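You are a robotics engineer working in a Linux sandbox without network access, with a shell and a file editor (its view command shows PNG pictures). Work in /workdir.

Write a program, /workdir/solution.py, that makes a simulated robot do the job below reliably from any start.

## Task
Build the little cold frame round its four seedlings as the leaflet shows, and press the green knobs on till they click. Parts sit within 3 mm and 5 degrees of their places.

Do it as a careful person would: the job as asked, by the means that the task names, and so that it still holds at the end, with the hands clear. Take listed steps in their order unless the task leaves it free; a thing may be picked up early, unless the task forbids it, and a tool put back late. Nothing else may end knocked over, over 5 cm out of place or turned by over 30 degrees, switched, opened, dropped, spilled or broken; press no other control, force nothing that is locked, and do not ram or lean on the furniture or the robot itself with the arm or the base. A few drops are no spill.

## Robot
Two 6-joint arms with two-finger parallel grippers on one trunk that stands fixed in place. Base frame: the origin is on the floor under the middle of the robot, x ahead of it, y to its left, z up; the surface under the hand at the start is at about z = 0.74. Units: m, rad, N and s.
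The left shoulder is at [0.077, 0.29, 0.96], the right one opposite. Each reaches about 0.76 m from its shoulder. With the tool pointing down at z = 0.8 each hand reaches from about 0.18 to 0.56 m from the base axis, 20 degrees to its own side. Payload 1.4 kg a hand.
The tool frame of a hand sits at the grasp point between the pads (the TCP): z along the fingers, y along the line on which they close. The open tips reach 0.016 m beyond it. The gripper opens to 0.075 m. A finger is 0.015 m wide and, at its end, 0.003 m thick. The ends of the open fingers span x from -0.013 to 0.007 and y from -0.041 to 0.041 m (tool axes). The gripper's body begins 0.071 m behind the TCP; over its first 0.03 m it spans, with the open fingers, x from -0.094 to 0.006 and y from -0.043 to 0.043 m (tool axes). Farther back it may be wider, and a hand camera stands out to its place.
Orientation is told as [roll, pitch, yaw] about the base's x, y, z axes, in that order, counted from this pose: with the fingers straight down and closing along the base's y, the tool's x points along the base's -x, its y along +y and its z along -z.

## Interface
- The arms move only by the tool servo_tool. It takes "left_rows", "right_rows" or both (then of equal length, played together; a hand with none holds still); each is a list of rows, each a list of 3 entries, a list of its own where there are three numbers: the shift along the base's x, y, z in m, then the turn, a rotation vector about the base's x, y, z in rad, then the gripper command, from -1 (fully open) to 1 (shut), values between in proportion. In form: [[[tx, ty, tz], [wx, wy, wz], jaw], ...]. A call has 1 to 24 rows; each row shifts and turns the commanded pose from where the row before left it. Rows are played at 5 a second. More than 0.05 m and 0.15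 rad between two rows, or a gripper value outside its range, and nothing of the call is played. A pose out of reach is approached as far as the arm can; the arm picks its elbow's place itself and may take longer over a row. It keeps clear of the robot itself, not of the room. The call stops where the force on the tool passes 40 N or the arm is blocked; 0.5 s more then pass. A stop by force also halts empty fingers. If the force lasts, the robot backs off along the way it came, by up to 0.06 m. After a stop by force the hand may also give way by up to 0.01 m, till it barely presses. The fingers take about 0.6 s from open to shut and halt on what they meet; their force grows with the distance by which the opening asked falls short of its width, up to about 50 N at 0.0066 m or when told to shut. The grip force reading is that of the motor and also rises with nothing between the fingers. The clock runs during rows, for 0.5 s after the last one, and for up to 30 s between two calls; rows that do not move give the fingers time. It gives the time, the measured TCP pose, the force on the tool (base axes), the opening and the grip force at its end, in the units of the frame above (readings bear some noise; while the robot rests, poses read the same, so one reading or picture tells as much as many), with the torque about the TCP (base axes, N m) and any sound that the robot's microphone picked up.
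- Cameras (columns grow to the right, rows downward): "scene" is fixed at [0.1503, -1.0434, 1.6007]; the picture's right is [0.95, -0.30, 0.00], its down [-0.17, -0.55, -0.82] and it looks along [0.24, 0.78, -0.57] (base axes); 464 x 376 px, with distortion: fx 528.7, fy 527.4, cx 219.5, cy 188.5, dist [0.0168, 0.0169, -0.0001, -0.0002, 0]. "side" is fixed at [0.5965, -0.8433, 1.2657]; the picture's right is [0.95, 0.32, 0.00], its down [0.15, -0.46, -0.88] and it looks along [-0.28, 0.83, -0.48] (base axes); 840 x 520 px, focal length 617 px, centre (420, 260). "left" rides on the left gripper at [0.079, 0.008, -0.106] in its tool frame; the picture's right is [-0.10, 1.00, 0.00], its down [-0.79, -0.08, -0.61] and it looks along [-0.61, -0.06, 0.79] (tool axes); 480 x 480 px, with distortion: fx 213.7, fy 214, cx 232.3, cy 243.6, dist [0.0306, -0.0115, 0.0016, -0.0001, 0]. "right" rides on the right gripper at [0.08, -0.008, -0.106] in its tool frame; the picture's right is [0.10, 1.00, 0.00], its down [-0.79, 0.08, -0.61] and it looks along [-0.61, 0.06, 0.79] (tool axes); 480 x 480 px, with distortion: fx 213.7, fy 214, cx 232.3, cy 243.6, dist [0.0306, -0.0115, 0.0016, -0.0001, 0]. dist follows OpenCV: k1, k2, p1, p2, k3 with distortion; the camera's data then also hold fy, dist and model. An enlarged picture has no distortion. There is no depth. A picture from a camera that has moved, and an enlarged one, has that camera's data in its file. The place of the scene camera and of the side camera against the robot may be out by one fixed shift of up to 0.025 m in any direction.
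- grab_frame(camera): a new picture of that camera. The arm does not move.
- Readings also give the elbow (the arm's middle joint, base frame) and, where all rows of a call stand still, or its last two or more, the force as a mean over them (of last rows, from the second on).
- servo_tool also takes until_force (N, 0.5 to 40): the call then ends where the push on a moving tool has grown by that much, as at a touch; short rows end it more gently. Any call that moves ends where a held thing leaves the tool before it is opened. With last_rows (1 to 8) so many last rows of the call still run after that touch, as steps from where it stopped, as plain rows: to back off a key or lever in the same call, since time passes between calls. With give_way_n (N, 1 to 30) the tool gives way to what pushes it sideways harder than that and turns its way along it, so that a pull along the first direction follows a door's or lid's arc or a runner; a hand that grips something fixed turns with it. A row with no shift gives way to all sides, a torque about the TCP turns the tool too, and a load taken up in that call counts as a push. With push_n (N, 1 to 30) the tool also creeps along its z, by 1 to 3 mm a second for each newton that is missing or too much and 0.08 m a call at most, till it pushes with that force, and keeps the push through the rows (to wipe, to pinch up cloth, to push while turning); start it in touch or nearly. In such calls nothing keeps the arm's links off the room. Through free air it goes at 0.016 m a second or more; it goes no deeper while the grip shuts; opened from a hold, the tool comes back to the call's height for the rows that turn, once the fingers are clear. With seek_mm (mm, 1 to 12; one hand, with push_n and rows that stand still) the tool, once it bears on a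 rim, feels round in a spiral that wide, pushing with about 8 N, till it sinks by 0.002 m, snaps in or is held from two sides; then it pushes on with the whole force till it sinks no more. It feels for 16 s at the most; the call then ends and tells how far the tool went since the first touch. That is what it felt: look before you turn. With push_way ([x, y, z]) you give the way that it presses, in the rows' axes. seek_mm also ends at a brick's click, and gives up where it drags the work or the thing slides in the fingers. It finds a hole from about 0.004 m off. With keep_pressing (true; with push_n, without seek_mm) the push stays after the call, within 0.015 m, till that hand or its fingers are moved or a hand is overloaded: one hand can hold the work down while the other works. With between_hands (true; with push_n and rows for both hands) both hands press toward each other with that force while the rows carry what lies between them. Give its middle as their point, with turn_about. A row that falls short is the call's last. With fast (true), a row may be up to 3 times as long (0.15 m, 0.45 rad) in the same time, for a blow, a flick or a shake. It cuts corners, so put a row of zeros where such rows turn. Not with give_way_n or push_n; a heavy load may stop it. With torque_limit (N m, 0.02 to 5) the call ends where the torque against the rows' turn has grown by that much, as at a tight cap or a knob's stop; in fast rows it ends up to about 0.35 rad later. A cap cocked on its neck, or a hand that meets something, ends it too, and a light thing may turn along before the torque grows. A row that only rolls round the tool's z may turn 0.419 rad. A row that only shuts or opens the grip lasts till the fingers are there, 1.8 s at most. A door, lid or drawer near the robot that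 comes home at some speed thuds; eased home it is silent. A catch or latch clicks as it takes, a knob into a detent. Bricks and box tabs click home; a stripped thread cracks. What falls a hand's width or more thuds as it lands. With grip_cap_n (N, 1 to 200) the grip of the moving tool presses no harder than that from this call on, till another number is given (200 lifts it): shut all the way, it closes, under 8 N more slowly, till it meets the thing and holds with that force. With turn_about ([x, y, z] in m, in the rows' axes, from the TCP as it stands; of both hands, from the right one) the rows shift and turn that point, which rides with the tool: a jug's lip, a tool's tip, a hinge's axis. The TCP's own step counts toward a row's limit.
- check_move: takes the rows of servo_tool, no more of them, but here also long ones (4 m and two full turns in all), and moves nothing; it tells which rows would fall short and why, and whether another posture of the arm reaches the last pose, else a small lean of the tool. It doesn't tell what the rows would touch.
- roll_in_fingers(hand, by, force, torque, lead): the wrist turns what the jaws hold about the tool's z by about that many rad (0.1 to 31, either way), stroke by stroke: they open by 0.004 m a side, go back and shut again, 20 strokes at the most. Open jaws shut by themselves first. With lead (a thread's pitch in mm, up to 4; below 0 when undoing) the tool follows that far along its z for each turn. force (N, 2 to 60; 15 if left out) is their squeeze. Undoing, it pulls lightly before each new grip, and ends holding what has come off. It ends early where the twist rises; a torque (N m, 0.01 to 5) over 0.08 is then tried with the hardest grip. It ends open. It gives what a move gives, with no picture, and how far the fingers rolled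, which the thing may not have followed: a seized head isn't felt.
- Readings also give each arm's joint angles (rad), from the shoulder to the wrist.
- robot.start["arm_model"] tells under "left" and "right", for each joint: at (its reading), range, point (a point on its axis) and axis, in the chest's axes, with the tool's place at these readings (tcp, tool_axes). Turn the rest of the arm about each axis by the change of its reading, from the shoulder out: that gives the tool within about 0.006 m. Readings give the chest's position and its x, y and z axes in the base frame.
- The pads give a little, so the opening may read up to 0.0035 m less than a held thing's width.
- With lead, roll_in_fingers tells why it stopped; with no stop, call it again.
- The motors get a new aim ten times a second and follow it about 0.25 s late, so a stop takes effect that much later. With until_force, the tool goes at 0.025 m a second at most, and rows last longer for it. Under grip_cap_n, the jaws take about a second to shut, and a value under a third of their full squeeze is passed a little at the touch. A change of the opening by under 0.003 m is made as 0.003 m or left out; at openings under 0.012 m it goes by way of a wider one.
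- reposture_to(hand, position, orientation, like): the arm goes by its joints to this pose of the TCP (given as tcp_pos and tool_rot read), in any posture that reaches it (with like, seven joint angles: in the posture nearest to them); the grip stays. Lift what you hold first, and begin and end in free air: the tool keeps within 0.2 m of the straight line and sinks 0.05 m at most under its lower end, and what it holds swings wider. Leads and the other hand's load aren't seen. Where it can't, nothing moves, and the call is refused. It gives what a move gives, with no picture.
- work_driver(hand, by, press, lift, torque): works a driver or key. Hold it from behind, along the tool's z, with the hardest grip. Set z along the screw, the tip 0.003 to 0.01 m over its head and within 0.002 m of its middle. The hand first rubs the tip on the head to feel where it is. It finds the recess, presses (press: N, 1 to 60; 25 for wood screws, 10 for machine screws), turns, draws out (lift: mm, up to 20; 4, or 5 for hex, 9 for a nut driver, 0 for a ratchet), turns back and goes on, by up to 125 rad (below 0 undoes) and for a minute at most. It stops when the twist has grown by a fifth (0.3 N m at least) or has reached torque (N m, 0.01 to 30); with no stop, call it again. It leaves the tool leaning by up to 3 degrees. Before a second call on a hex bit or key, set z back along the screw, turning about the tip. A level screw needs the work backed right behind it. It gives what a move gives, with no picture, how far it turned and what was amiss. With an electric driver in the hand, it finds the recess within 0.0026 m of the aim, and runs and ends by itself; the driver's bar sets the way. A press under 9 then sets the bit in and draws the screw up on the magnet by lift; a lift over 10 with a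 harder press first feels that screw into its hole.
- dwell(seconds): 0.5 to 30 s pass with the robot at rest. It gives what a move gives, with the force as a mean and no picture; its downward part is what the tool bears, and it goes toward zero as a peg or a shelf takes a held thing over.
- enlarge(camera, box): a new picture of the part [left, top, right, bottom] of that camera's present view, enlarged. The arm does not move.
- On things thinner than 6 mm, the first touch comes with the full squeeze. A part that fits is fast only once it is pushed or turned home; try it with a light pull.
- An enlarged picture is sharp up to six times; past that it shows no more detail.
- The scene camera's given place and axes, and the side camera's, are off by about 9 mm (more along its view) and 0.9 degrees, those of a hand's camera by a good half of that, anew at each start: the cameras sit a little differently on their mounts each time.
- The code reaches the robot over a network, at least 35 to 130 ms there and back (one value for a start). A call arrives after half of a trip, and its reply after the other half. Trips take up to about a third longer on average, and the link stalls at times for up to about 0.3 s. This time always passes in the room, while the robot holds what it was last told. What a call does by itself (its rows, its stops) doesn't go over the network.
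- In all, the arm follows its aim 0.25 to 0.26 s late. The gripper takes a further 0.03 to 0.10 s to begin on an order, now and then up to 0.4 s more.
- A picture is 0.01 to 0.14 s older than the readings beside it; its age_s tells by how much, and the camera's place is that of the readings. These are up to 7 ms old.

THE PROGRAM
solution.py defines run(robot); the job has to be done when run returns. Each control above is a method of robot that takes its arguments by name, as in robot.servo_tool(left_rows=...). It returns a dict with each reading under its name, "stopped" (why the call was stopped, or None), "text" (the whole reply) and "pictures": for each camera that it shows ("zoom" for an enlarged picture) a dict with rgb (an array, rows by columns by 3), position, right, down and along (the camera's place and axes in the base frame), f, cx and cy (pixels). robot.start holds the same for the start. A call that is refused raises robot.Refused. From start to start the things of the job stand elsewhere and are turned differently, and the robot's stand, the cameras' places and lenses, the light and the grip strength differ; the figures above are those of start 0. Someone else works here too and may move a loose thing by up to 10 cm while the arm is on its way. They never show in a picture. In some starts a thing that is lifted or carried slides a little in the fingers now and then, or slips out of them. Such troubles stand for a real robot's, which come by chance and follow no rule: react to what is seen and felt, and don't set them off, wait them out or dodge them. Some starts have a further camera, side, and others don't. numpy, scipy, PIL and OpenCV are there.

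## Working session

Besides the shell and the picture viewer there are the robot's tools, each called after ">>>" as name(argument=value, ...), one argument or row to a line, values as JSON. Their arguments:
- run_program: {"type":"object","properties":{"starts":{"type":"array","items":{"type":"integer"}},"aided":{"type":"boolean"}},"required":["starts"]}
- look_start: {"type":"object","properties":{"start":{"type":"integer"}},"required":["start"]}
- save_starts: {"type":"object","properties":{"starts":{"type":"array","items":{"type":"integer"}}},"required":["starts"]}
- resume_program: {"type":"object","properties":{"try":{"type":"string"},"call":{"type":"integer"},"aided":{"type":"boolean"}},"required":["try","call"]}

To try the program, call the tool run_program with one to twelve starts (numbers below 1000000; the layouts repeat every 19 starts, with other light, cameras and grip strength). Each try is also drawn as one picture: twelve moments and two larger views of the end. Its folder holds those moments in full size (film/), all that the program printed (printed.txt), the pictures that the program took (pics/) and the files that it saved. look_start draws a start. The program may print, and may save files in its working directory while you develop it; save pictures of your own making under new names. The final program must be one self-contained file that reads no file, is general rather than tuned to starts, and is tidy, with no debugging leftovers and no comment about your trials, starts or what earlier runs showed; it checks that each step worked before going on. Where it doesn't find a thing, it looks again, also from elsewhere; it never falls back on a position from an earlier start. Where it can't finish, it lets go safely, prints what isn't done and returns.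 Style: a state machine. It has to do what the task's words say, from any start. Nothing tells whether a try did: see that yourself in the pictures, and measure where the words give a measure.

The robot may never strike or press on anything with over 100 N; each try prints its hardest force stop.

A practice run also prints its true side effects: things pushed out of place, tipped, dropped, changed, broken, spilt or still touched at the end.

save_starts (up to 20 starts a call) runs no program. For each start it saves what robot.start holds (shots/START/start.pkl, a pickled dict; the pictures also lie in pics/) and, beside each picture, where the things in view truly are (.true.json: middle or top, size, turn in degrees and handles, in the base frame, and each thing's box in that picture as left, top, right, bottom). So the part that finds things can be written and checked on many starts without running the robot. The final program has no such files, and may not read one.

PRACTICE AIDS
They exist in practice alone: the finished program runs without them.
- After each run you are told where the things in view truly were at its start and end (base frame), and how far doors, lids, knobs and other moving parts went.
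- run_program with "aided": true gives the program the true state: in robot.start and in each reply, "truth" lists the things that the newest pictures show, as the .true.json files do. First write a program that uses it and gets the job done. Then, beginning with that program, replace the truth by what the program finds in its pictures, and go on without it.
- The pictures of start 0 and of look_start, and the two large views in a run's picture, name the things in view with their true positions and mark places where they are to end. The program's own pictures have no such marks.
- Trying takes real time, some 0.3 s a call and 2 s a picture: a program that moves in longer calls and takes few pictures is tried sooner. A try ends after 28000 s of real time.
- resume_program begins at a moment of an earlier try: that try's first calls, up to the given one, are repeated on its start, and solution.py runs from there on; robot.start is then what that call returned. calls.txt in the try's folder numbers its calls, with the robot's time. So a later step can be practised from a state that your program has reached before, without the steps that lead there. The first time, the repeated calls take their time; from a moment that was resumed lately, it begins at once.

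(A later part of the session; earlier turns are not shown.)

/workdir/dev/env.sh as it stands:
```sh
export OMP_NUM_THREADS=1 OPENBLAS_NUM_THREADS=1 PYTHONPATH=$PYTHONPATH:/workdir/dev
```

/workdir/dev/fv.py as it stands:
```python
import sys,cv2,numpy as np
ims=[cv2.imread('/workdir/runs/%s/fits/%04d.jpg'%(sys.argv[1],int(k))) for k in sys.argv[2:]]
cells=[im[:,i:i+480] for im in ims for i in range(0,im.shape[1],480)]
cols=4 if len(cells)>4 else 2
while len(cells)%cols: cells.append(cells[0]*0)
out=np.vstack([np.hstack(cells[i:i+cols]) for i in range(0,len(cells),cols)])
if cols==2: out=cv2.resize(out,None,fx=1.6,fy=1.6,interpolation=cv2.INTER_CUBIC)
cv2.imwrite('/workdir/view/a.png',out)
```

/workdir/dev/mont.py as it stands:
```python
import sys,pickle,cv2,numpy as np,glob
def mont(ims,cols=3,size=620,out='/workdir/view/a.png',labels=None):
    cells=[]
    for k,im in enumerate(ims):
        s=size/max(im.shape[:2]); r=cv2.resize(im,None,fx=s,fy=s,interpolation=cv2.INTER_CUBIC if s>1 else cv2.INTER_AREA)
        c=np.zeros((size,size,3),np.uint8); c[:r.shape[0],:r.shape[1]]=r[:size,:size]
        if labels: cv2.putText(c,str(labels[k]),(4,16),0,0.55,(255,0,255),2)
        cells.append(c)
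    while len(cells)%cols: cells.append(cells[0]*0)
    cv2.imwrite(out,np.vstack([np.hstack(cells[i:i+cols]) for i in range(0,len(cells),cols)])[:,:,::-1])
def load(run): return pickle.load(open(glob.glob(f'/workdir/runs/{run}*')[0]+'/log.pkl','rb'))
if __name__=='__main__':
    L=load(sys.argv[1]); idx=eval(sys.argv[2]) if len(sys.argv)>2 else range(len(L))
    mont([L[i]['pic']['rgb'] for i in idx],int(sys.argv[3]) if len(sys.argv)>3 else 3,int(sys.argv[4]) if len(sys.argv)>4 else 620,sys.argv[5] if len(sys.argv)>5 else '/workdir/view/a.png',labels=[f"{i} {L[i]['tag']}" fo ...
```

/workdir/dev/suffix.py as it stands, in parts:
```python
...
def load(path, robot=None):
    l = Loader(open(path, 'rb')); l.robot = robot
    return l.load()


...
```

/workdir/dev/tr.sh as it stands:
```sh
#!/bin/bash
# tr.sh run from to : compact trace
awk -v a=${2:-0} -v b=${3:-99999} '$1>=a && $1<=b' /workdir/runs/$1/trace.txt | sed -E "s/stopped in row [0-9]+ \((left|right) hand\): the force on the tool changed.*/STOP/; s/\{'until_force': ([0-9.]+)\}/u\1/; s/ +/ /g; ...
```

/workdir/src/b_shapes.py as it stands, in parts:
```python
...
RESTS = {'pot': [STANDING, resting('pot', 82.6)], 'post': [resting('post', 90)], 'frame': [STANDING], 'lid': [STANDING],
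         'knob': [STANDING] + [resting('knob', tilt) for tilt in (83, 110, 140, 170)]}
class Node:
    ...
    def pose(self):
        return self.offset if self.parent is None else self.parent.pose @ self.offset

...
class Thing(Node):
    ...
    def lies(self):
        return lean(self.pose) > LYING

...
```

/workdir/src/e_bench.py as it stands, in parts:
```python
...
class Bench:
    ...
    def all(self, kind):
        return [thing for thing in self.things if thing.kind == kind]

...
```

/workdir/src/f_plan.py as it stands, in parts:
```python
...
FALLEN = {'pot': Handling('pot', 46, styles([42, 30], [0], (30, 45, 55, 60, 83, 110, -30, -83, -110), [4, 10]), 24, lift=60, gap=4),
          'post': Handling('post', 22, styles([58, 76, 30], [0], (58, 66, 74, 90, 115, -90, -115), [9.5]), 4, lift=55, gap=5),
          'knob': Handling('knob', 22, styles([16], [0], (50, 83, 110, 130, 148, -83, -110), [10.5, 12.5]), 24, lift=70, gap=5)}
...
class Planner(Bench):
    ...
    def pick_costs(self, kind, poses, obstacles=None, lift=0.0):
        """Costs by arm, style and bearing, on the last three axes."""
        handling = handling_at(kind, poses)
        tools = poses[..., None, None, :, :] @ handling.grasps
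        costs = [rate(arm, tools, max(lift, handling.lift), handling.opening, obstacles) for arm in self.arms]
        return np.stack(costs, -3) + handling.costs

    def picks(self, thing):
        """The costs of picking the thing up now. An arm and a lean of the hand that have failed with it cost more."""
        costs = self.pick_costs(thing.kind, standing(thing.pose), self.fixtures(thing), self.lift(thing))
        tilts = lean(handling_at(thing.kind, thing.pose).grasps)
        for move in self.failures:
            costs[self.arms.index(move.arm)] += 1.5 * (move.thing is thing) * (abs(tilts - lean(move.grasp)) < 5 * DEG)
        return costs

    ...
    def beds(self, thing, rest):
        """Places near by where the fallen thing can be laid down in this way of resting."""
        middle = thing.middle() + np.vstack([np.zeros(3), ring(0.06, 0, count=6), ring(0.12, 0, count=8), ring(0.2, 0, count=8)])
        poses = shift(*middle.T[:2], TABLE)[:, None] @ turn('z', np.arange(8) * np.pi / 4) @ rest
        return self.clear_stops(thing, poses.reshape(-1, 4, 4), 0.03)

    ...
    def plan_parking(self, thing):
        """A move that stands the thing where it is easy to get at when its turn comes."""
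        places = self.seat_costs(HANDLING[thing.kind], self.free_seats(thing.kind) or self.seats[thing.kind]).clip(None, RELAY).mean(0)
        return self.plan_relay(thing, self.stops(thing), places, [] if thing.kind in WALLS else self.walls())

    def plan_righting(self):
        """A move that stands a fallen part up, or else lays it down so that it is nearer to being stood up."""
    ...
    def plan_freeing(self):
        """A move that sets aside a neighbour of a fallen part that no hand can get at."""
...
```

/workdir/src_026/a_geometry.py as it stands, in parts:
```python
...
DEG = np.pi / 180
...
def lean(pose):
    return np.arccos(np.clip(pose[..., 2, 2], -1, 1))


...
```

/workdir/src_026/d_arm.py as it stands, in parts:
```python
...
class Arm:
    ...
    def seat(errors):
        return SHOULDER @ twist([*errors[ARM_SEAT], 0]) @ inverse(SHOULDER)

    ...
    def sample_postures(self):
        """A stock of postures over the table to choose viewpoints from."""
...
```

>>> run_program(
  starts=[100,101,102,103,104,105,106,107],
)

```text
start 100: the program ran to its end; ended at 418 s after 317 calls; force stops 0; side effects: none; picture: runs/029_start100/film.png
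truly, at the start (base frame, m): frame base middle [0.44, -0.03, 0.751], turned -90.0 degrees; potted seedling middle [0.284, -0.124, 0.776], turned -68.0 degrees; potted seedling middle [0.322, -0.463, 0.776], turned 125.0 degrees; potted seedling middle [0.575, -0.082, 0.776], turned -176.0 degrees; potted seedling middle [0.563, -0.484, 0.776], turned 11.0 degrees; corner post middle [0.549, -0.187, 0.814], turned 177.0 degrees; corner post middle [0.546, -0.243, 0.814], turned 87.0 degrees; corner post middle [0.543, -0.299, 0.814], turned 177.0 degrees; corner post middle [0.54, -0.355, 0.814], turned 87.0 degrees; short pane middle [0.491, 0.2, 0.791], turned -54.0 degrees; short pane middle [0.523, 0.223, 0.791], turned -54.0 degrees; long pane middle [0.555, 0.247, 0.791], turned -54.0 degrees; long pane middle [0.588, 0.27, 0.791], turned -54.0 degrees; top frame middle [0.325, 0.225, 0.748], turned -90.0 degrees; frame lid middle [0.314, -0.225, 0.755], turned -119.0 degrees; frame lid middle [0.441, -0.247, 0.755], turned 173.0 degrees
truly, at the end (base frame, m): frame base middle [0.44, -0.03, 0.751], turned -90.0 degrees; potted seedling middle [0.471, 0.011, 0.788], turned -23.0 degrees; potted seedling middle [0.409, 0.013, 0.788], turned 124.0 degrees; potted seedling middle [0.409, -0.071, 0.788], turned 170.0 degrees; potted seedling middle [0.469, -0.073, 0.788], turned 56.0 degrees; corner post middle [0.549, -0.187, 0.814], turned 177.0 degrees; corner post middle [0.546, -0.243, 0.814], turned 87.0 degrees; corner post middle [0.543, -0.299, 0.814], turned 177.0 degrees; corner post middle [0.54, -0.355, 0.814], turned 87.0 degrees; short pane middle [0.491, 0.2, 0.791], turned -54.0 degrees; short pane middle [0.523, 0.223, 0.791], turned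 -54.0 degrees; long pane middle [0.555, 0.247, 0.791], turned -54.0 degrees; long pane middle [0.588, 0.27, 0.791], turned -54.0 degrees; top frame middle [0.325, 0.225, 0.748], turned -90.0 degrees; frame lid middle [0.314, -0.225, 0.755], turned -119.0 degrees; frame lid middle [0.441, -0.247, 0.755], turned 173.0 degrees
198 insert trouble: the pot is not where it should be
279 insert trouble: the pot is not where it should be
done {'pot': 4, 'post': 0, 'short pane': 0, 'long pane': 0, 'frame': 0, 'knob': 0, 'lid': 0} real 481 cpu 62

start 101: the program ran to its end; ended at 523 s after 359 calls; force stops 0; side effects: none; picture: runs/029_start101/film.png
truly, at the start (base frame, m): frame base middle [0.388, -0.001, 0.751], turned 0.0 degrees; potted seedling middle [0.213, -0.123, 0.776], turned -90.0 degrees; potted seedling middle [0.268, -0.198, 0.776], turned -28.0 degrees; potted seedling middle [0.337, -0.159, 0.776], turned 89.0 degrees; potted seedling middle [0.377, -0.404, 0.776], turned -131.0 degrees; corner post middle [0.502, -0.158, 0.814], turned -167.0 degrees; corner post middle [0.514, -0.213, 0.814], turned 103.0 degrees; corner post middle [0.527, -0.267, 0.814], turned -167.0 degrees; corner post middle [0.539, -0.322, 0.814], turned 103.0 degrees; short pane middle [0.436, 0.29, 0.791], turned -101.0 degrees; short pane middle [0.476, 0.283, 0.791], turned -101.0 degrees; long pane middle [0.515, 0.275, 0.791], turned -101.0 degrees; long pane middle [0.554, 0.268, 0.791], turned -101.0 degrees; top frame middle [0.275, 0.28, 0.748], turned -90.0 degrees; frame lid middle [0.226, -0.394, 0.755], turned -163.0 degrees; frame lid middle [0.386, -0.261, 0.755], turned -67.0 degrees
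truly, at the end (base frame, m): frame base middle [0.388, -0.001, 0.751], turned 0.0 degrees; potted seedling middle [0.43, 0.028, 0.788], turned -44.0 degrees; potted seedling middle [0.43, -0.031, 0.788], turned -57.0 degrees; potted seedling middle [0.346, 0.03, 0.788], turned 45.0 degrees; potted seedling middle [0.346, -0.031, 0.788], turned -85.0 degrees; corner post middle [0.502, -0.158, 0.814], turned -167.0 degrees; corner post middle [0.514, -0.213, 0.814], turned 103.0 degrees; corner post middle [0.527, -0.267, 0.814], turned -167.0 degrees; corner post middle [0.539, -0.322, 0.814], turned 103.0 degrees; short pane middle [0.436, 0.29, 0.791], turned -101.0 degrees; short pane middle [0.476, 0.283, 0.791], turned -101.0 degrees; long pane middle [0.515, 0.275, 0.791], turned -101.0 degrees; long pane middle [0.554, 0.268, 0.791], turned -101.0 degrees; top frame middle [0.275, 0.28, 0.748], turned -90.0 degrees; frame lid middle [0.226, -0.394, 0.755], turned -163.0 degrees; frame lid middle [0.386, -0.261, 0.755], turned -67.0 degrees
65 survey trouble: a pot is not to be found
96 survey trouble: a pot is not to be found
207 insert trouble: the pot is not where it should be
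316 insert trouble: the pot is not where it should be
done {'pot': 4, 'post': 0, 'short pane': 0, 'long pane': 0, 'frame': 0, 'knob': 0, 'lid': 0} real 628 cpu 110

start 102: the program ran to its end; ended at 365 s after 249 calls; force stops 0; side effects: none; picture: runs/029_start102/film.png
truly, at the start (base frame, m): frame base middle [0.357, 0.051, 0.751], turned -84.0 degrees; potted seedling middle [0.224, -0.137, 0.776], turned 93.0 degrees; potted seedling middle [0.662, -0.294, 0.776], turned -33.0 degrees; potted seedling middle [0.393, -0.26, 0.776], turned -38.0 degrees; potted seedling middle [0.35, -0.405, 0.776], turned 34.0 degrees; corner post middle [0.502, -0.137, 0.814], turned 177.0 degrees; corner post middle [0.499, -0.193, 0.814], turned 87.0 degrees; corner post middle [0.496, -0.249, 0.814], turned 177.0 degrees; corner post middle [0.494, -0.305, 0.814], turned 87.0 degrees; short pane middle [0.434, 0.313, 0.791], turned -95.0 degrees; short pane middle [0.474, 0.31, 0.791], turned -95.0 degrees; long pane middle [0.514, 0.306, 0.791], turned -95.0 degrees; long pane middle [0.554, 0.303, 0.791], turned -95.0 degrees; top frame middle [0.298, 0.351, 0.748], turned -96.0 degrees; frame lid middle [0.363, -0.15, 0.755], turned -53.0 degrees; frame lid middle [0.261, -0.294, 0.755], turned -109.0 degrees
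truly, at the end (base frame, m): frame base middle [0.357, 0.051, 0.751], turned -84.0 degrees; potted seedling middle [0.383, 0.097, 0.788], turned -50.0 degrees; potted seedling middle [0.322, 0.089, 0.788], turned -26.0 degrees; potted seedling middle [0.332, 0.004, 0.788], turned -77.0 degrees; potted seedling middle [0.392, 0.012, 0.788], turned 29.0 degrees; corner post middle [0.502, -0.137, 0.814], turned 177.0 degrees; corner post middle [0.499, -0.193, 0.814], turned 87.0 degrees; corner post middle [0.496, -0.249, 0.814], turned 177.0 degrees; corner post middle [0.494, -0.305, 0.814], turned 87.0 degrees; short pane middle [0.434, 0.313, 0.791], turned -95.0 degrees; short pane middle [0.474, 0.31, 0.791], turned -95.0 degrees; long pane middle [0.514, 0.306, 0.791], turned -95.0 degrees; long pane middle [0.554, 0.303, 0.791], turned -95.0 degrees; top frame middle [0.298, 0.351, 0.748], turned -96.0 degrees; frame lid middle [0.363, -0.15, 0.755], turned -53.0 degrees; frame lid middle [0.261, -0.294, 0.755], turned -109.0 degrees
58 survey trouble: a pot is not to be seen
127 insert trouble: the pot is not where it should be
207 insert trouble: the pot is not where it should be
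done {'pot': 4, 'post': 0, 'short pane': 0, 'long pane': 0, 'frame': 0, 'knob': 0, 'lid': 0} real 418 cpu 55

start 103: the program ran to its end; ended at 579 s after 414 calls; force stops 0; side effects: none; picture: runs/029_start103/film.png
truly, at the start (base frame, m): frame base middle [0.44, 0.17, 0.751], turned -90.0 degrees; potted seedling middle [0.281, -0.294, 0.776], turned 114.0 degrees; potted seedling middle [0.411, -0.307, 0.776], turned 103.0 degrees; potted seedling middle [0.58, 0.183, 0.776], turned -65.0 degrees; potted seedling middle [0.629, -0.28, 0.776], turned 132.0 degrees; corner post middle [0.525, -0.054, 0.814], turned 164.0 degrees; corner post middle [0.51, -0.108, 0.814], turned 74.0 degrees; corner post middle [0.495, -0.162, 0.814], turned 164.0 degrees; corner post middle [0.48, -0.216, 0.814], turned 74.0 degrees; short pane middle [0.475, 0.482, 0.791], turned -95.0 degrees; short pane middle [0.515, 0.479, 0.791], turned -95.0 degrees; long pane middle [0.555, 0.475, 0.791], turned -95.0 degrees; long pane middle [0.594, 0.472, 0.791], turned -95.0 degrees; top frame middle [0.348, 0.446, 0.748], turned -89.0 degrees; frame lid middle [0.31, -0.027, 0.755], turned 22.0 degrees; frame lid middle [0.327, -0.176, 0.755], turned -10.0 degrees
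truly, at the end (base frame, m): frame base middle [0.44, 0.17, 0.751], turned -90.0 degrees; potted seedling middle [0.47, 0.128, 0.788], turned 83.0 degrees; potted seedling middle [0.471, 0.213, 0.788], turned -139.0 degrees; potted seedling middle [0.41, 0.213, 0.788], turned -35.0 degrees; potted seedling middle [0.411, 0.129, 0.788], turned 94.0 degrees; corner post middle [0.525, -0.054, 0.814], turned 164.0 degrees; corner post middle [0.51, -0.108, 0.814], turned 74.0 degrees; corner post middle [0.495, -0.162, 0.814], turned 164.0 degrees; corner post middle [0.48, -0.216, 0.814], turned 74.0 degrees; short pane middle [0.475, 0.482, 0.791], turned -95.0 degrees; short pane middle [0.515, 0.479, 0.791], turned -95.0 degrees; long pane middle [0.555, 0.475, 0.791], turned -95.0 degrees; long pane middle [0.594, 0.472, 0.791], turned -95.0 degrees; top frame middle [0.348, 0.446, 0.748], turned -89.0 degrees; frame lid middle [0.31, -0.027, 0.755], turned 22.0 degrees; frame lid middle [0.327, -0.176, 0.755], turned -10.0 degrees
143 insert trouble: the pot is not where it should be
153 verify trouble: the pot is not where it should be
289 insert trouble: the pot is not where it should be
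299 verify trouble: the pot is not where it should be
done {'pot': 4, 'post': 0, 'short pane': 0, 'long pane': 0, 'frame': 0, 'knob': 0, 'lid': 0} real 696 cpu 123

start 104: the program ran to its end; ended at 804 s after 571 calls; force stops 0; side effects: none; picture: runs/029_start104/film.png
truly, at the start (base frame, m): frame base middle [0.459, 0.136, 0.751], turned -89.0 degrees; potted seedling middle [0.618, 0.076, 0.776], turned 178.0 degrees; potted seedling middle [0.741, -0.093, 0.776], turned -166.0 degrees; potted seedling middle [0.471, -0.355, 0.776], turned -17.0 degrees; potted seedling middle [0.441, -0.262, 0.776], turned -74.0 degrees; corner post middle [0.546, -0.071, 0.814], turned 177.0 degrees; corner post middle [0.543, -0.127, 0.814], turned 87.0 degrees; corner post middle [0.54, -0.183, 0.814], turned 177.0 degrees; corner post middle [0.537, -0.239, 0.814], turned 87.0 degrees; short pane middle [0.478, 0.379, 0.791], turned -89.0 degrees; short pane middle [0.518, 0.379, 0.791], turned -89.0 degrees; long pane middle [0.558, 0.38, 0.791], turned -89.0 degrees; long pane middle [0.598, 0.38, 0.791], turned -89.0 degrees; top frame middle [0.343, 0.401, 0.748], turned -99.0 degrees; frame lid middle [0.345, -0.07, 0.755], turned -99.0 degrees; frame lid middle [0.322, -0.183, 0.755], turned -82.0 degrees
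truly, at the end (base frame, m): frame base middle [0.459, 0.136, 0.751], turned -89.0 degrees; potted seedling middle [0.511, 0.16, 0.783], turned -134.0 degrees; potted seedling middle [0.429, 0.179, 0.788], turned -166.0 degrees; potted seedling middle [0.431, 0.093, 0.788], turned 156.0 degrees; potted seedling middle [0.491, 0.095, 0.788], turned -57.0 degrees; corner post middle [0.546, -0.071, 0.814], turned 177.0 degrees; corner post middle [0.543, -0.127, 0.814], turned 87.0 degrees; corner post middle [0.54, -0.183, 0.814], turned 177.0 degrees; corner post middle [0.537, -0.239, 0.814], turned 87.0 degrees; short pane middle [0.478, 0.379, 0.791], turned -89.0 degrees; short pane middle [0.518, 0.379, 0.791], turned -89.0 degrees; long pane middle [0.558, 0.38, 0.791], turned -89.0 degrees; long pane middle [0.598, 0.38, 0.791], turned -89.0 degrees; top frame middle [0.343, 0.401, 0.748], turned -99.0 degrees; frame lid middle [0.345, -0.07, 0.755], turned -99.0 degrees; frame lid middle [0.322, -0.183, 0.755], turned -82.0 degrees
155 insert trouble: the pot is not where it should be
165 verify trouble: the pot is not where it should be
315 insert trouble: the pot is not where it should be
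325 verify trouble: the pot is not where it should be
365 choose trouble: no grasp gets the fallen pot up
399 choose trouble: no grasp gets the fallen pot up
433 choose trouble: no grasp gets the fallen pot up
467 choose trouble: no grasp gets the fallen pot up
501 choose trouble: no grasp gets the fallen pot up
535 choose trouble: no grasp gets the fallen pot up
569 choose trouble: no grasp gets the fallen pot up
Stopped, since no grasp gets the fallen pot up. Not done: 1 x pot, 4 x post, 2 x short pane, 2 x long pane, 1 x frame, 4 x knob, 2 x lid.
done {'pot': 3, 'post': 0, 'short pane': 0, 'long pane': 0, 'frame': 0, 'knob': 0, 'lid': 0} real 921 cpu 157

start 105: the program ran to its end; ended at 808 s after 559 calls; force stops 0; side effects: none; picture: runs/029_start105/film.png
truly, at the start (base frame, m): frame base middle [0.456, 0.16, 0.751], turned 82.0 degrees; potted seedling middle [0.404, -0.264, 0.776], turned -26.0 degrees; potted seedling middle [0.564, -0.281, 0.776], turned 167.0 degrees; potted seedling middle [0.31, -0.348, 0.776], turned 0.0 degrees; potted seedling middle [0.305, -0.219, 0.776], turned -28.0 degrees; corner post middle [0.559, -0.009, 0.814], turned -178.0 degrees; corner post middle [0.561, -0.065, 0.814], turned 92.0 degrees; corner post middle [0.563, -0.121, 0.814], turned -178.0 degrees; corner post middle [0.564, -0.177, 0.814], turned 92.0 degrees; short pane middle [0.502, 0.417, 0.791], turned -82.0 degrees; short pane middle [0.541, 0.423, 0.791], turned -82.0 degrees; long pane middle [0.581, 0.429, 0.791], turned -82.0 degrees; long pane middle [0.621, 0.435, 0.791], turned -82.0 degrees; top frame middle [0.357, 0.461, 0.748], turned 76.0 degrees; frame lid middle [0.347, -0.035, 0.755], turned -92.0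 degrees; frame lid middle [0.391, -0.128, 0.755], turned -84.0 degrees
truly, at the end (base frame, m): frame base middle [0.459, 0.156, 0.751], turned 89.0 degrees; potted seedling middle [0.304, 0.181, 0.776], turned 19.0 degrees; potted seedling middle [0.461, 0.141, 0.783], turned -66.0 degrees; potted seedling middle [0.431, 0.199, 0.788], turned 0.0 degrees; potted seedling middle [0.491, 0.197, 0.788], turned 31.0 degrees; corner post middle [0.559, -0.009, 0.814], turned -178.0 degrees; corner post middle [0.561, -0.065, 0.814], turned 92.0 degrees; corner post middle [0.563, -0.121, 0.814], turned -178.0 degrees; corner post middle [0.564, -0.177, 0.814], turned 92.0 degrees; short pane middle [0.502, 0.417, 0.791], turned -82.0 degrees; short pane middle [0.541, 0.423, 0.791], turned -82.0 degrees; long pane middle [0.581, 0.429, 0.791], turned -82.0 degrees; long pane middle [0.621, 0.435, 0.791], turned -82.0 degrees; top frame middle [0.357, 0.461, 0.748], turned 76.0 degrees; frame lid middle [0.347, -0.035, 0.755], turned -92.0 degrees; frame lid middle [0.391, -0.128, 0.755], turned -84.0 degrees
67 grasp trouble: the base is not where it should be
190 insert trouble: the pot is not where it should be
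277 insert trouble: the pot is not where it should be
287 verify trouble: the pot is not where it should be
353 choose trouble: no grasp gets a pot to its place
387 choose trouble: no grasp gets a pot to its place
421 choose trouble: no grasp gets a pot to its place
455 choose trouble: no grasp gets a pot to its place
489 choose trouble: no grasp gets a pot to its place
523 choose trouble: no grasp gets a pot to its place
557 choose trouble: no grasp gets a pot to its place
Stopped, since no grasp gets a pot to its place. Not done: 2 x pot, 4 x post, 2 x short pane, 2 x long pane, 1 x frame, 4 x knob, 2 x lid.
done {'pot': 2, 'post': 0, 'short pane': 0, 'long pane': 0, 'frame': 0, 'knob': 0, 'lid': 0} real 886 cpu 149

start 106: the program ran to its end; ended at 357 s after 242 calls; force stops 0; side effects: none; picture: runs/029_start106/film.png
truly, at the start (base frame, m): frame base middle [0.402, 0.148, 0.751], turned 2.0 degrees; potted seedling middle [0.49, 0.009, 0.776], turned -110.0 degrees; potted seedling middle [0.748, -0.264, 0.776], turned -77.0 degrees; potted seedling middle [0.467, -0.395, 0.776], turned -51.0 degrees; potted seedling middle [0.282, -0.283, 0.776], turned 165.0 degrees; corner post middle [0.487, -0.09, 0.814], turned -172.0 degrees; corner post middle [0.495, -0.146, 0.814], turned 98.0 degrees; corner post middle [0.502, -0.201, 0.814], turned -172.0 degrees; corner post middle [0.51, -0.256, 0.814], turned 98.0 degrees; short pane middle [0.491, 0.4, 0.791], turned -101.0 degrees; short pane middle [0.53, 0.392, 0.791], turned -101.0 degrees; long pane middle [0.569, 0.385, 0.791], turned -101.0 degrees; long pane middle [0.609, 0.377, 0.791], turned -101.0 degrees; top frame middle [0.35, 0.399, 0.748], turned -84.0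 degrees; frame lid middle [0.386, -0.276, 0.755], turned 93.0 degrees; frame lid middle [0.34, -0.122, 0.755], turned -72.0 degrees
truly, at the end (base frame, m): frame base middle [0.402, 0.148, 0.751], turned 2.0 degrees; potted seedling middle [0.442, 0.178, 0.788], turned -111.0 degrees; potted seedling middle [0.443, 0.119, 0.788], turned 13.0 degrees; potted seedling middle [0.362, 0.117, 0.788], turned 37.0 degrees; potted seedling middle [0.358, 0.176, 0.788], turned -60.0 degrees; corner post middle [0.487, -0.09, 0.814], turned -172.0 degrees; corner post middle [0.495, -0.146, 0.814], turned 98.0 degrees; corner post middle [0.502, -0.201, 0.814], turned -172.0 degrees; corner post middle [0.51, -0.256, 0.814], turned 98.0 degrees; short pane middle [0.491, 0.4, 0.791], turned -101.0 degrees; short pane middle [0.53, 0.392, 0.791], turned -101.0 degrees; long pane middle [0.569, 0.385, 0.791], turned -101.0 degrees; long pane middle [0.609, 0.377, 0.791], turned -101.0 degrees; top frame middle [0.35, 0.399, 0.748], turned -84.0 degrees; frame lid middle [0.386, -0.276, 0.755], turned 93.0 degrees; frame lid middle [0.34, -0.122, 0.755], turned -72.0 degrees
104 insert trouble: the pot is not where it should be
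203 insert trouble: the pot is not where it should be
done {'pot': 4, 'post': 0, 'short pane': 0, 'long pane': 0, 'frame': 0, 'knob': 0, 'lid': 0} real 424 cpu 63

start 107: the program ran to its end; ended at 499 s after 340 calls; force stops 0; side effects: none; picture: runs/029_start107/film.png
truly, at the start (base frame, m): frame base middle [0.448, 0.042, 0.751], turned -2.0 degrees; potted seedling middle [0.63, -0.011, 0.776], turned 107.0 degrees; potted seedling middle [0.452, -0.379, 0.776], turned -97.0 degrees; potted seedling middle [0.533, -0.456, 0.776], turned -111.0 degrees; potted seedling middle [0.373, -0.46, 0.776], turned -58.0 degrees; corner post middle [0.511, -0.139, 0.814], turned -150.0 degrees; corner post middle [0.54, -0.188, 0.814], turned 120.0 degrees; corner post middle [0.568, -0.236, 0.814], turned -150.0 degrees; corner post middle [0.596, -0.284, 0.814], turned 120.0 degrees; short pane middle [0.51, 0.319, 0.791], turned -93.0 degrees; short pane middle [0.55, 0.317, 0.791], turned -93.0 degrees; long pane middle [0.59, 0.315, 0.791], turned -93.0 degrees; long pane middle [0.63, 0.312, 0.791], turned -93.0 degrees; top frame middle [0.372, 0.338, 0.748], turned -89.0 degrees; frame lid middle [0.344, -0.178, 0.755], turned -73.0 degrees; frame lid middle [0.345, -0.297, 0.755], turned -83.0 degrees
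truly, at the end (base frame, m): frame base middle [0.427, 0.085, 0.751], turned 7.0 degrees; potted seedling middle [0.381, 0.109, 0.788], turned 97.0 degrees; potted seedling middle [0.466, 0.119, 0.788], turned -34.0 degrees; potted seedling middle [0.389, 0.049, 0.788], turned -47.0 degrees; potted seedling middle [0.472, 0.062, 0.788], turned 68.0 degrees; corner post middle [0.511, -0.139, 0.814], turned -150.0 degrees; corner post middle [0.54, -0.188, 0.814], turned 120.0 degrees; corner post middle [0.568, -0.236, 0.814], turned -150.0 degrees; corner post middle [0.596, -0.284, 0.814], turned 120.0 degrees; short pane middle [0.51, 0.319, 0.791], turned -93.0 degrees; short pane middle [0.55, 0.317, 0.791], turned -93.0 degrees; long pane middle [0.59, 0.315, 0.791], turned -93.0 degrees; long pane middle [0.63, 0.312, 0.791], turned -93.0 degrees; top frame middle [0.372, 0.338, 0.748], turned -89.0 degrees; frame lid middle [0.344, -0.178, 0.755], turned -73.0 degrees; frame lid middle [0.345, -0.297, 0.755], turned -83.0 degrees
75 grasp trouble: the base is not where it should be
168 insert trouble: the pot is not where it should be
257 insert trouble: the pot is not where it should be
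267 verify trouble: the pot is not where it should be
done {'pot': 4, 'post': 0, 'short pane': 0, 'long pane': 0, 'frame': 0, 'knob': 0, 'lid': 0} real 586 cpu 82
```

```bash
cd /workdir; for s in 100 101 102 103 104 105 106 107; do echo == $s; W=125 bash dev/tr.sh 029_start$s | grep -E "test:|green|^[0-9]+ seek|fit.*examine|left the tool" | head -16; done
```

```text
== 100
198 r 4 rows u10 at [404.1, 26.0, 843.4] F [-0.5, 0.6, 4.4] w 27.2 g 9.9 test: the held thing left the tool 
279 r 4 rows u10 at [404.9, -58.2, 841.3] F [-0.8, -0.4, 3.1] w 27.7 g 11.0 test: the held thing left the tool 
== 101
61 green [204. -96. 780.] 0.72
65 fit 15 examine pot [0.42] hand 0.6/0.2 hand 2.4/0.3 pot 4.2/0.2
65 green [486. 78. 750.] 0.28
65 green [486. -60. 762.] 0.23
65 seek pot False [ 216.91 -121.62 740. ] lean 0 False
92 green [ 228. -120. 822.] 1.41
96 fit 32 examine pot [0.38] hand 1.7/0.2 hand 1.2/0.3 pot 1.9/1.1
96 green [264. -78. 888.] 0.44
96 green [ 336. -138. 816.] 0.41
96 seek pot False [ 216.91 -121.62 740. ] lean 0 False
127 green [ 216. -114. 798.] 2.04
131 fit 49 examine pot [0.86] hand 0.5/0.2 hand 0.6/0.3 pot 0.0/0.2
131 seek pot True [ 214.81 -118.79 740. ] lean 0 False
207 r 4 rows u10 at [430.4, -33.3, 830.5] F [-0.3, 0.3, 1.6] w 30.4 g 13.6 test: the held thing left the tool 
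316 r 4 rows u10 at [346.7, -37.0, 828.6] F [-0.1, 0.6, -0.8] w 30.4 g 12.1 test: the held thing left the tool 
== 102
127 r 4 rows u10 at [388.6, 16.9, 833.6] F [0.6, -0.1, 2.0] w 30.6 g 10.9 test: the held thing left the tool 
207 r 4 rows u10 at [320.7, 98.9, 847.7] F [-0.1, -0.7, 0.3] w 0.0 g 17.9 test: the held thing left the tool 
== 103
143 r 4 rows u10 at [404.3, 221.0, 844.4] F [-0.4, -0.7, -1.2] w 0.0 g 41.2 test: the held thing left the tool 
186 green [360. 156. 780.] 4.04
190 fit 55 examine pot [0.72 0.97] base 0.6/0.1 hand 4.2/0.2 hand 2.6/0.4 pot 4.1/1.2
190 seek pot True [410.49 198.62 777.58] lean 81 True
289 r 4 rows u10 at [401.2, 133.7, 840.0] F [-0.4, 1.0, -0.1] w 0.0 g 40.9 test: the held thing left the tool 
335 green [414. 168. 798.] 2.71
339 fit 103 examine pot [0.65 0.96] base 0.8/0.1 hand 0.8/0.4 hand 0.4/0.3 pot 1.8/0.3
339 seek pot True [408.11 112.42 773. ] lean 71 True
339 green [330. 90. 750.] 4.40
343 fit 105 examine knob [0.73] hand 0.1/0.1 hand 0.2/0.1 knob 0.0/0.1
343 seek knob True [333.39 91.86 740. ] lean 0 False
== 104
155 r 4 rows u10 at [426.7, 100.0, 839.0] F [-0.6, -0.7, -0.7] w 0.0 g 37.6 test: the held thing left the tool 
197 green [384. 54. 786.] 3.79
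201 fit 61 examine pot [0.69 0.97] base 0.9/0.0 hand 1.1/0.2 hand 0.9/0.3 pot 2.0/0.3
201 seek pot True [426.25 97.36 776.57] lean 80 True
315 l 4 rows u10 at [488.6, 176.1, 840.4] F [-0.3, -0.4, 0.0] w 0.0 g 0.1 test: the held thing left the tool 
361 green [528. 138. 792.] 3.68
365 fit 112 examine pot [0.65 0.91] base 1.7/0.1 hand 0.7/0.3 hand 1.8/0.5 pot 2.7/0.2
365 seek pot True [480.35 180.29 777.83] lean 81 True
== 105
190 l 4 rows u10 at [492.4, 191.7, 839.2] F [-0.2, 0.2, 2.1] w 25.5 g 8.0 test: the held thing left the tool 
277 r 4 rows u10 at [424.5, 125.3, 844.1] F [-1.4, -1.8, -0.2] w 0.0 g 30.1 test: the held thing left the tool 
327 green [462. 162. 792.] 2.48
331 fit 107 examine pot [0.59 0.94] base 1.6/0.0 hand 1.4/0.4 hand 1.6/0.5 pot 3.1/0.3
331 seek pot True [435.98 109.42 777.8 ] lean 83 True
== 106
104 r 4 rows u10 at [361.4, 130.7, 841.5] F [-0.1, -0.2, 2.5] w 29.8 g 13.6 test: the held thing left the tool 
203 r 4 rows u10 at [442.2, 133.3, 835.5] F [0.5, 0.0, 0.3] w 30.4 g 11.4 test: the held thing left the tool 
== 107
168 r 4 rows u10 at [459.6, 134.1, 851.2] F [-0.6, -1.8, 1.1] w 0.0 g 8.8 test: the held thing left the tool 
257 r 4 rows u10 at [370.8, 126.9, 849.9] F [0.1, 1.3, -0.6] w 0.0 g 44.3 test: the held thing left the tool 
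307 green [366. 84. 816.] 3.87
311 fit 98 examine pot [0.79 0.95] base 1.5/0.3 hand 0.6/0.1 hand 0.6/0.3 pot 2.2/0.3
311 seek pot True [368.66 118.21 762.37] lean 41 True
```

```bash
cd /workdir/dev; . ./env.sh; cat >> util.py <<'EOF'
def loadjob(run,n):
    name,n,job=load(f'/workdir/runs/{run}/snaps/{n}.pkl')
    for a in job.arms:
        e,a.errors=a.errors,0*a.errors; a.postures=a.sample_postures(); a.errors=e
    return job
def say(m): return m and '%s %s g%.0f -> %s L%.0f'%(m.arm.name,m.thing.kind,180-lean(m.grasp)/DEG,(m.seat.pose[:3,3]*1000).round(),lean(m.seat.pose)/DEG)
EOF
python - <<'EOF'
from util import *
for run,n in (('029_start104',365),('029_start105',331),('029_start105',353)):
    job=loadjob(run,n)
    t=[t for t in job.all('pot') if t.lies()][0]
    print(run,n,t.pose[:3,3]*1000,t.pose[:3,2])
    t0=time.time(); p=job.picks(t); free=job.pick_costs('pot',t.pose)
    print(' picks',np.isfinite(p).sum((1,2)),'free',np.isfinite(free).sum((1,2)), sorted(set((180-lean(FALLEN['pot'].grasps[np.isfinite(p).any(0)])/DEG).round())))
    stops=job.stops(t); print(' stops',len(stops),'beds',len(job.beds(t,RESTS['pot'][1])))
    print(' parking',say(job.plan_parking(t)),time.time()-t0)
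    print(' righting',say(job.plan_righting()),time.time()-t0)
    print(' freeing',say(job.plan_freeing()),time.time()-t0)
EOF
W=150 bash tr.sh 029_start105 331 353 | grep STATE; python fv.py 029_start105 107; cp ../view/a.png ../view/b.png
```

```text
029_start104 365 [480.35 180.29 777.83] [ 0.72 -0.67  0.16]
 picks [12  0] free [60 90] [np.float64(83.0), np.float64(110.0)]
 stops 16 beds 0
 parking None 0.6833488941192627
 righting None 1.6738700866699219
 freeing None 1.8210740089416504
029_start105 331 [435.98 109.42 777.8 ] [0.44 0.89 0.12]
 picks [0 0] free [165  22] []
 stops 30 beds 1
 parking None 0.5533692836761475
 righting None 0.7498254776000977
 freeing left pot g20 -> [300. 180. 740.] L0 3.1390933990478516
029_start105 353 [436.81 109.43 777.8 ] [0.44 0.89 0.12]
 picks [17  1] free [163  22] [np.float64(83.0), np.float64(110.0)]
 stops 28 beds 0
 parking None 0.9329590797424316
 righting None 2.3762094974517822
 freeing None 2.5407071113586426
331 STATE choose
331 STATE grasp left pot [482.94 112.72 752.17] to [300. 180. 740.] tilt 20
340 STATE carry
342 STATE insert
350 STATE release
352 STATE verify
353 STATE choose
353 STATE recover
353 STATE choose
353 STATE survey
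```

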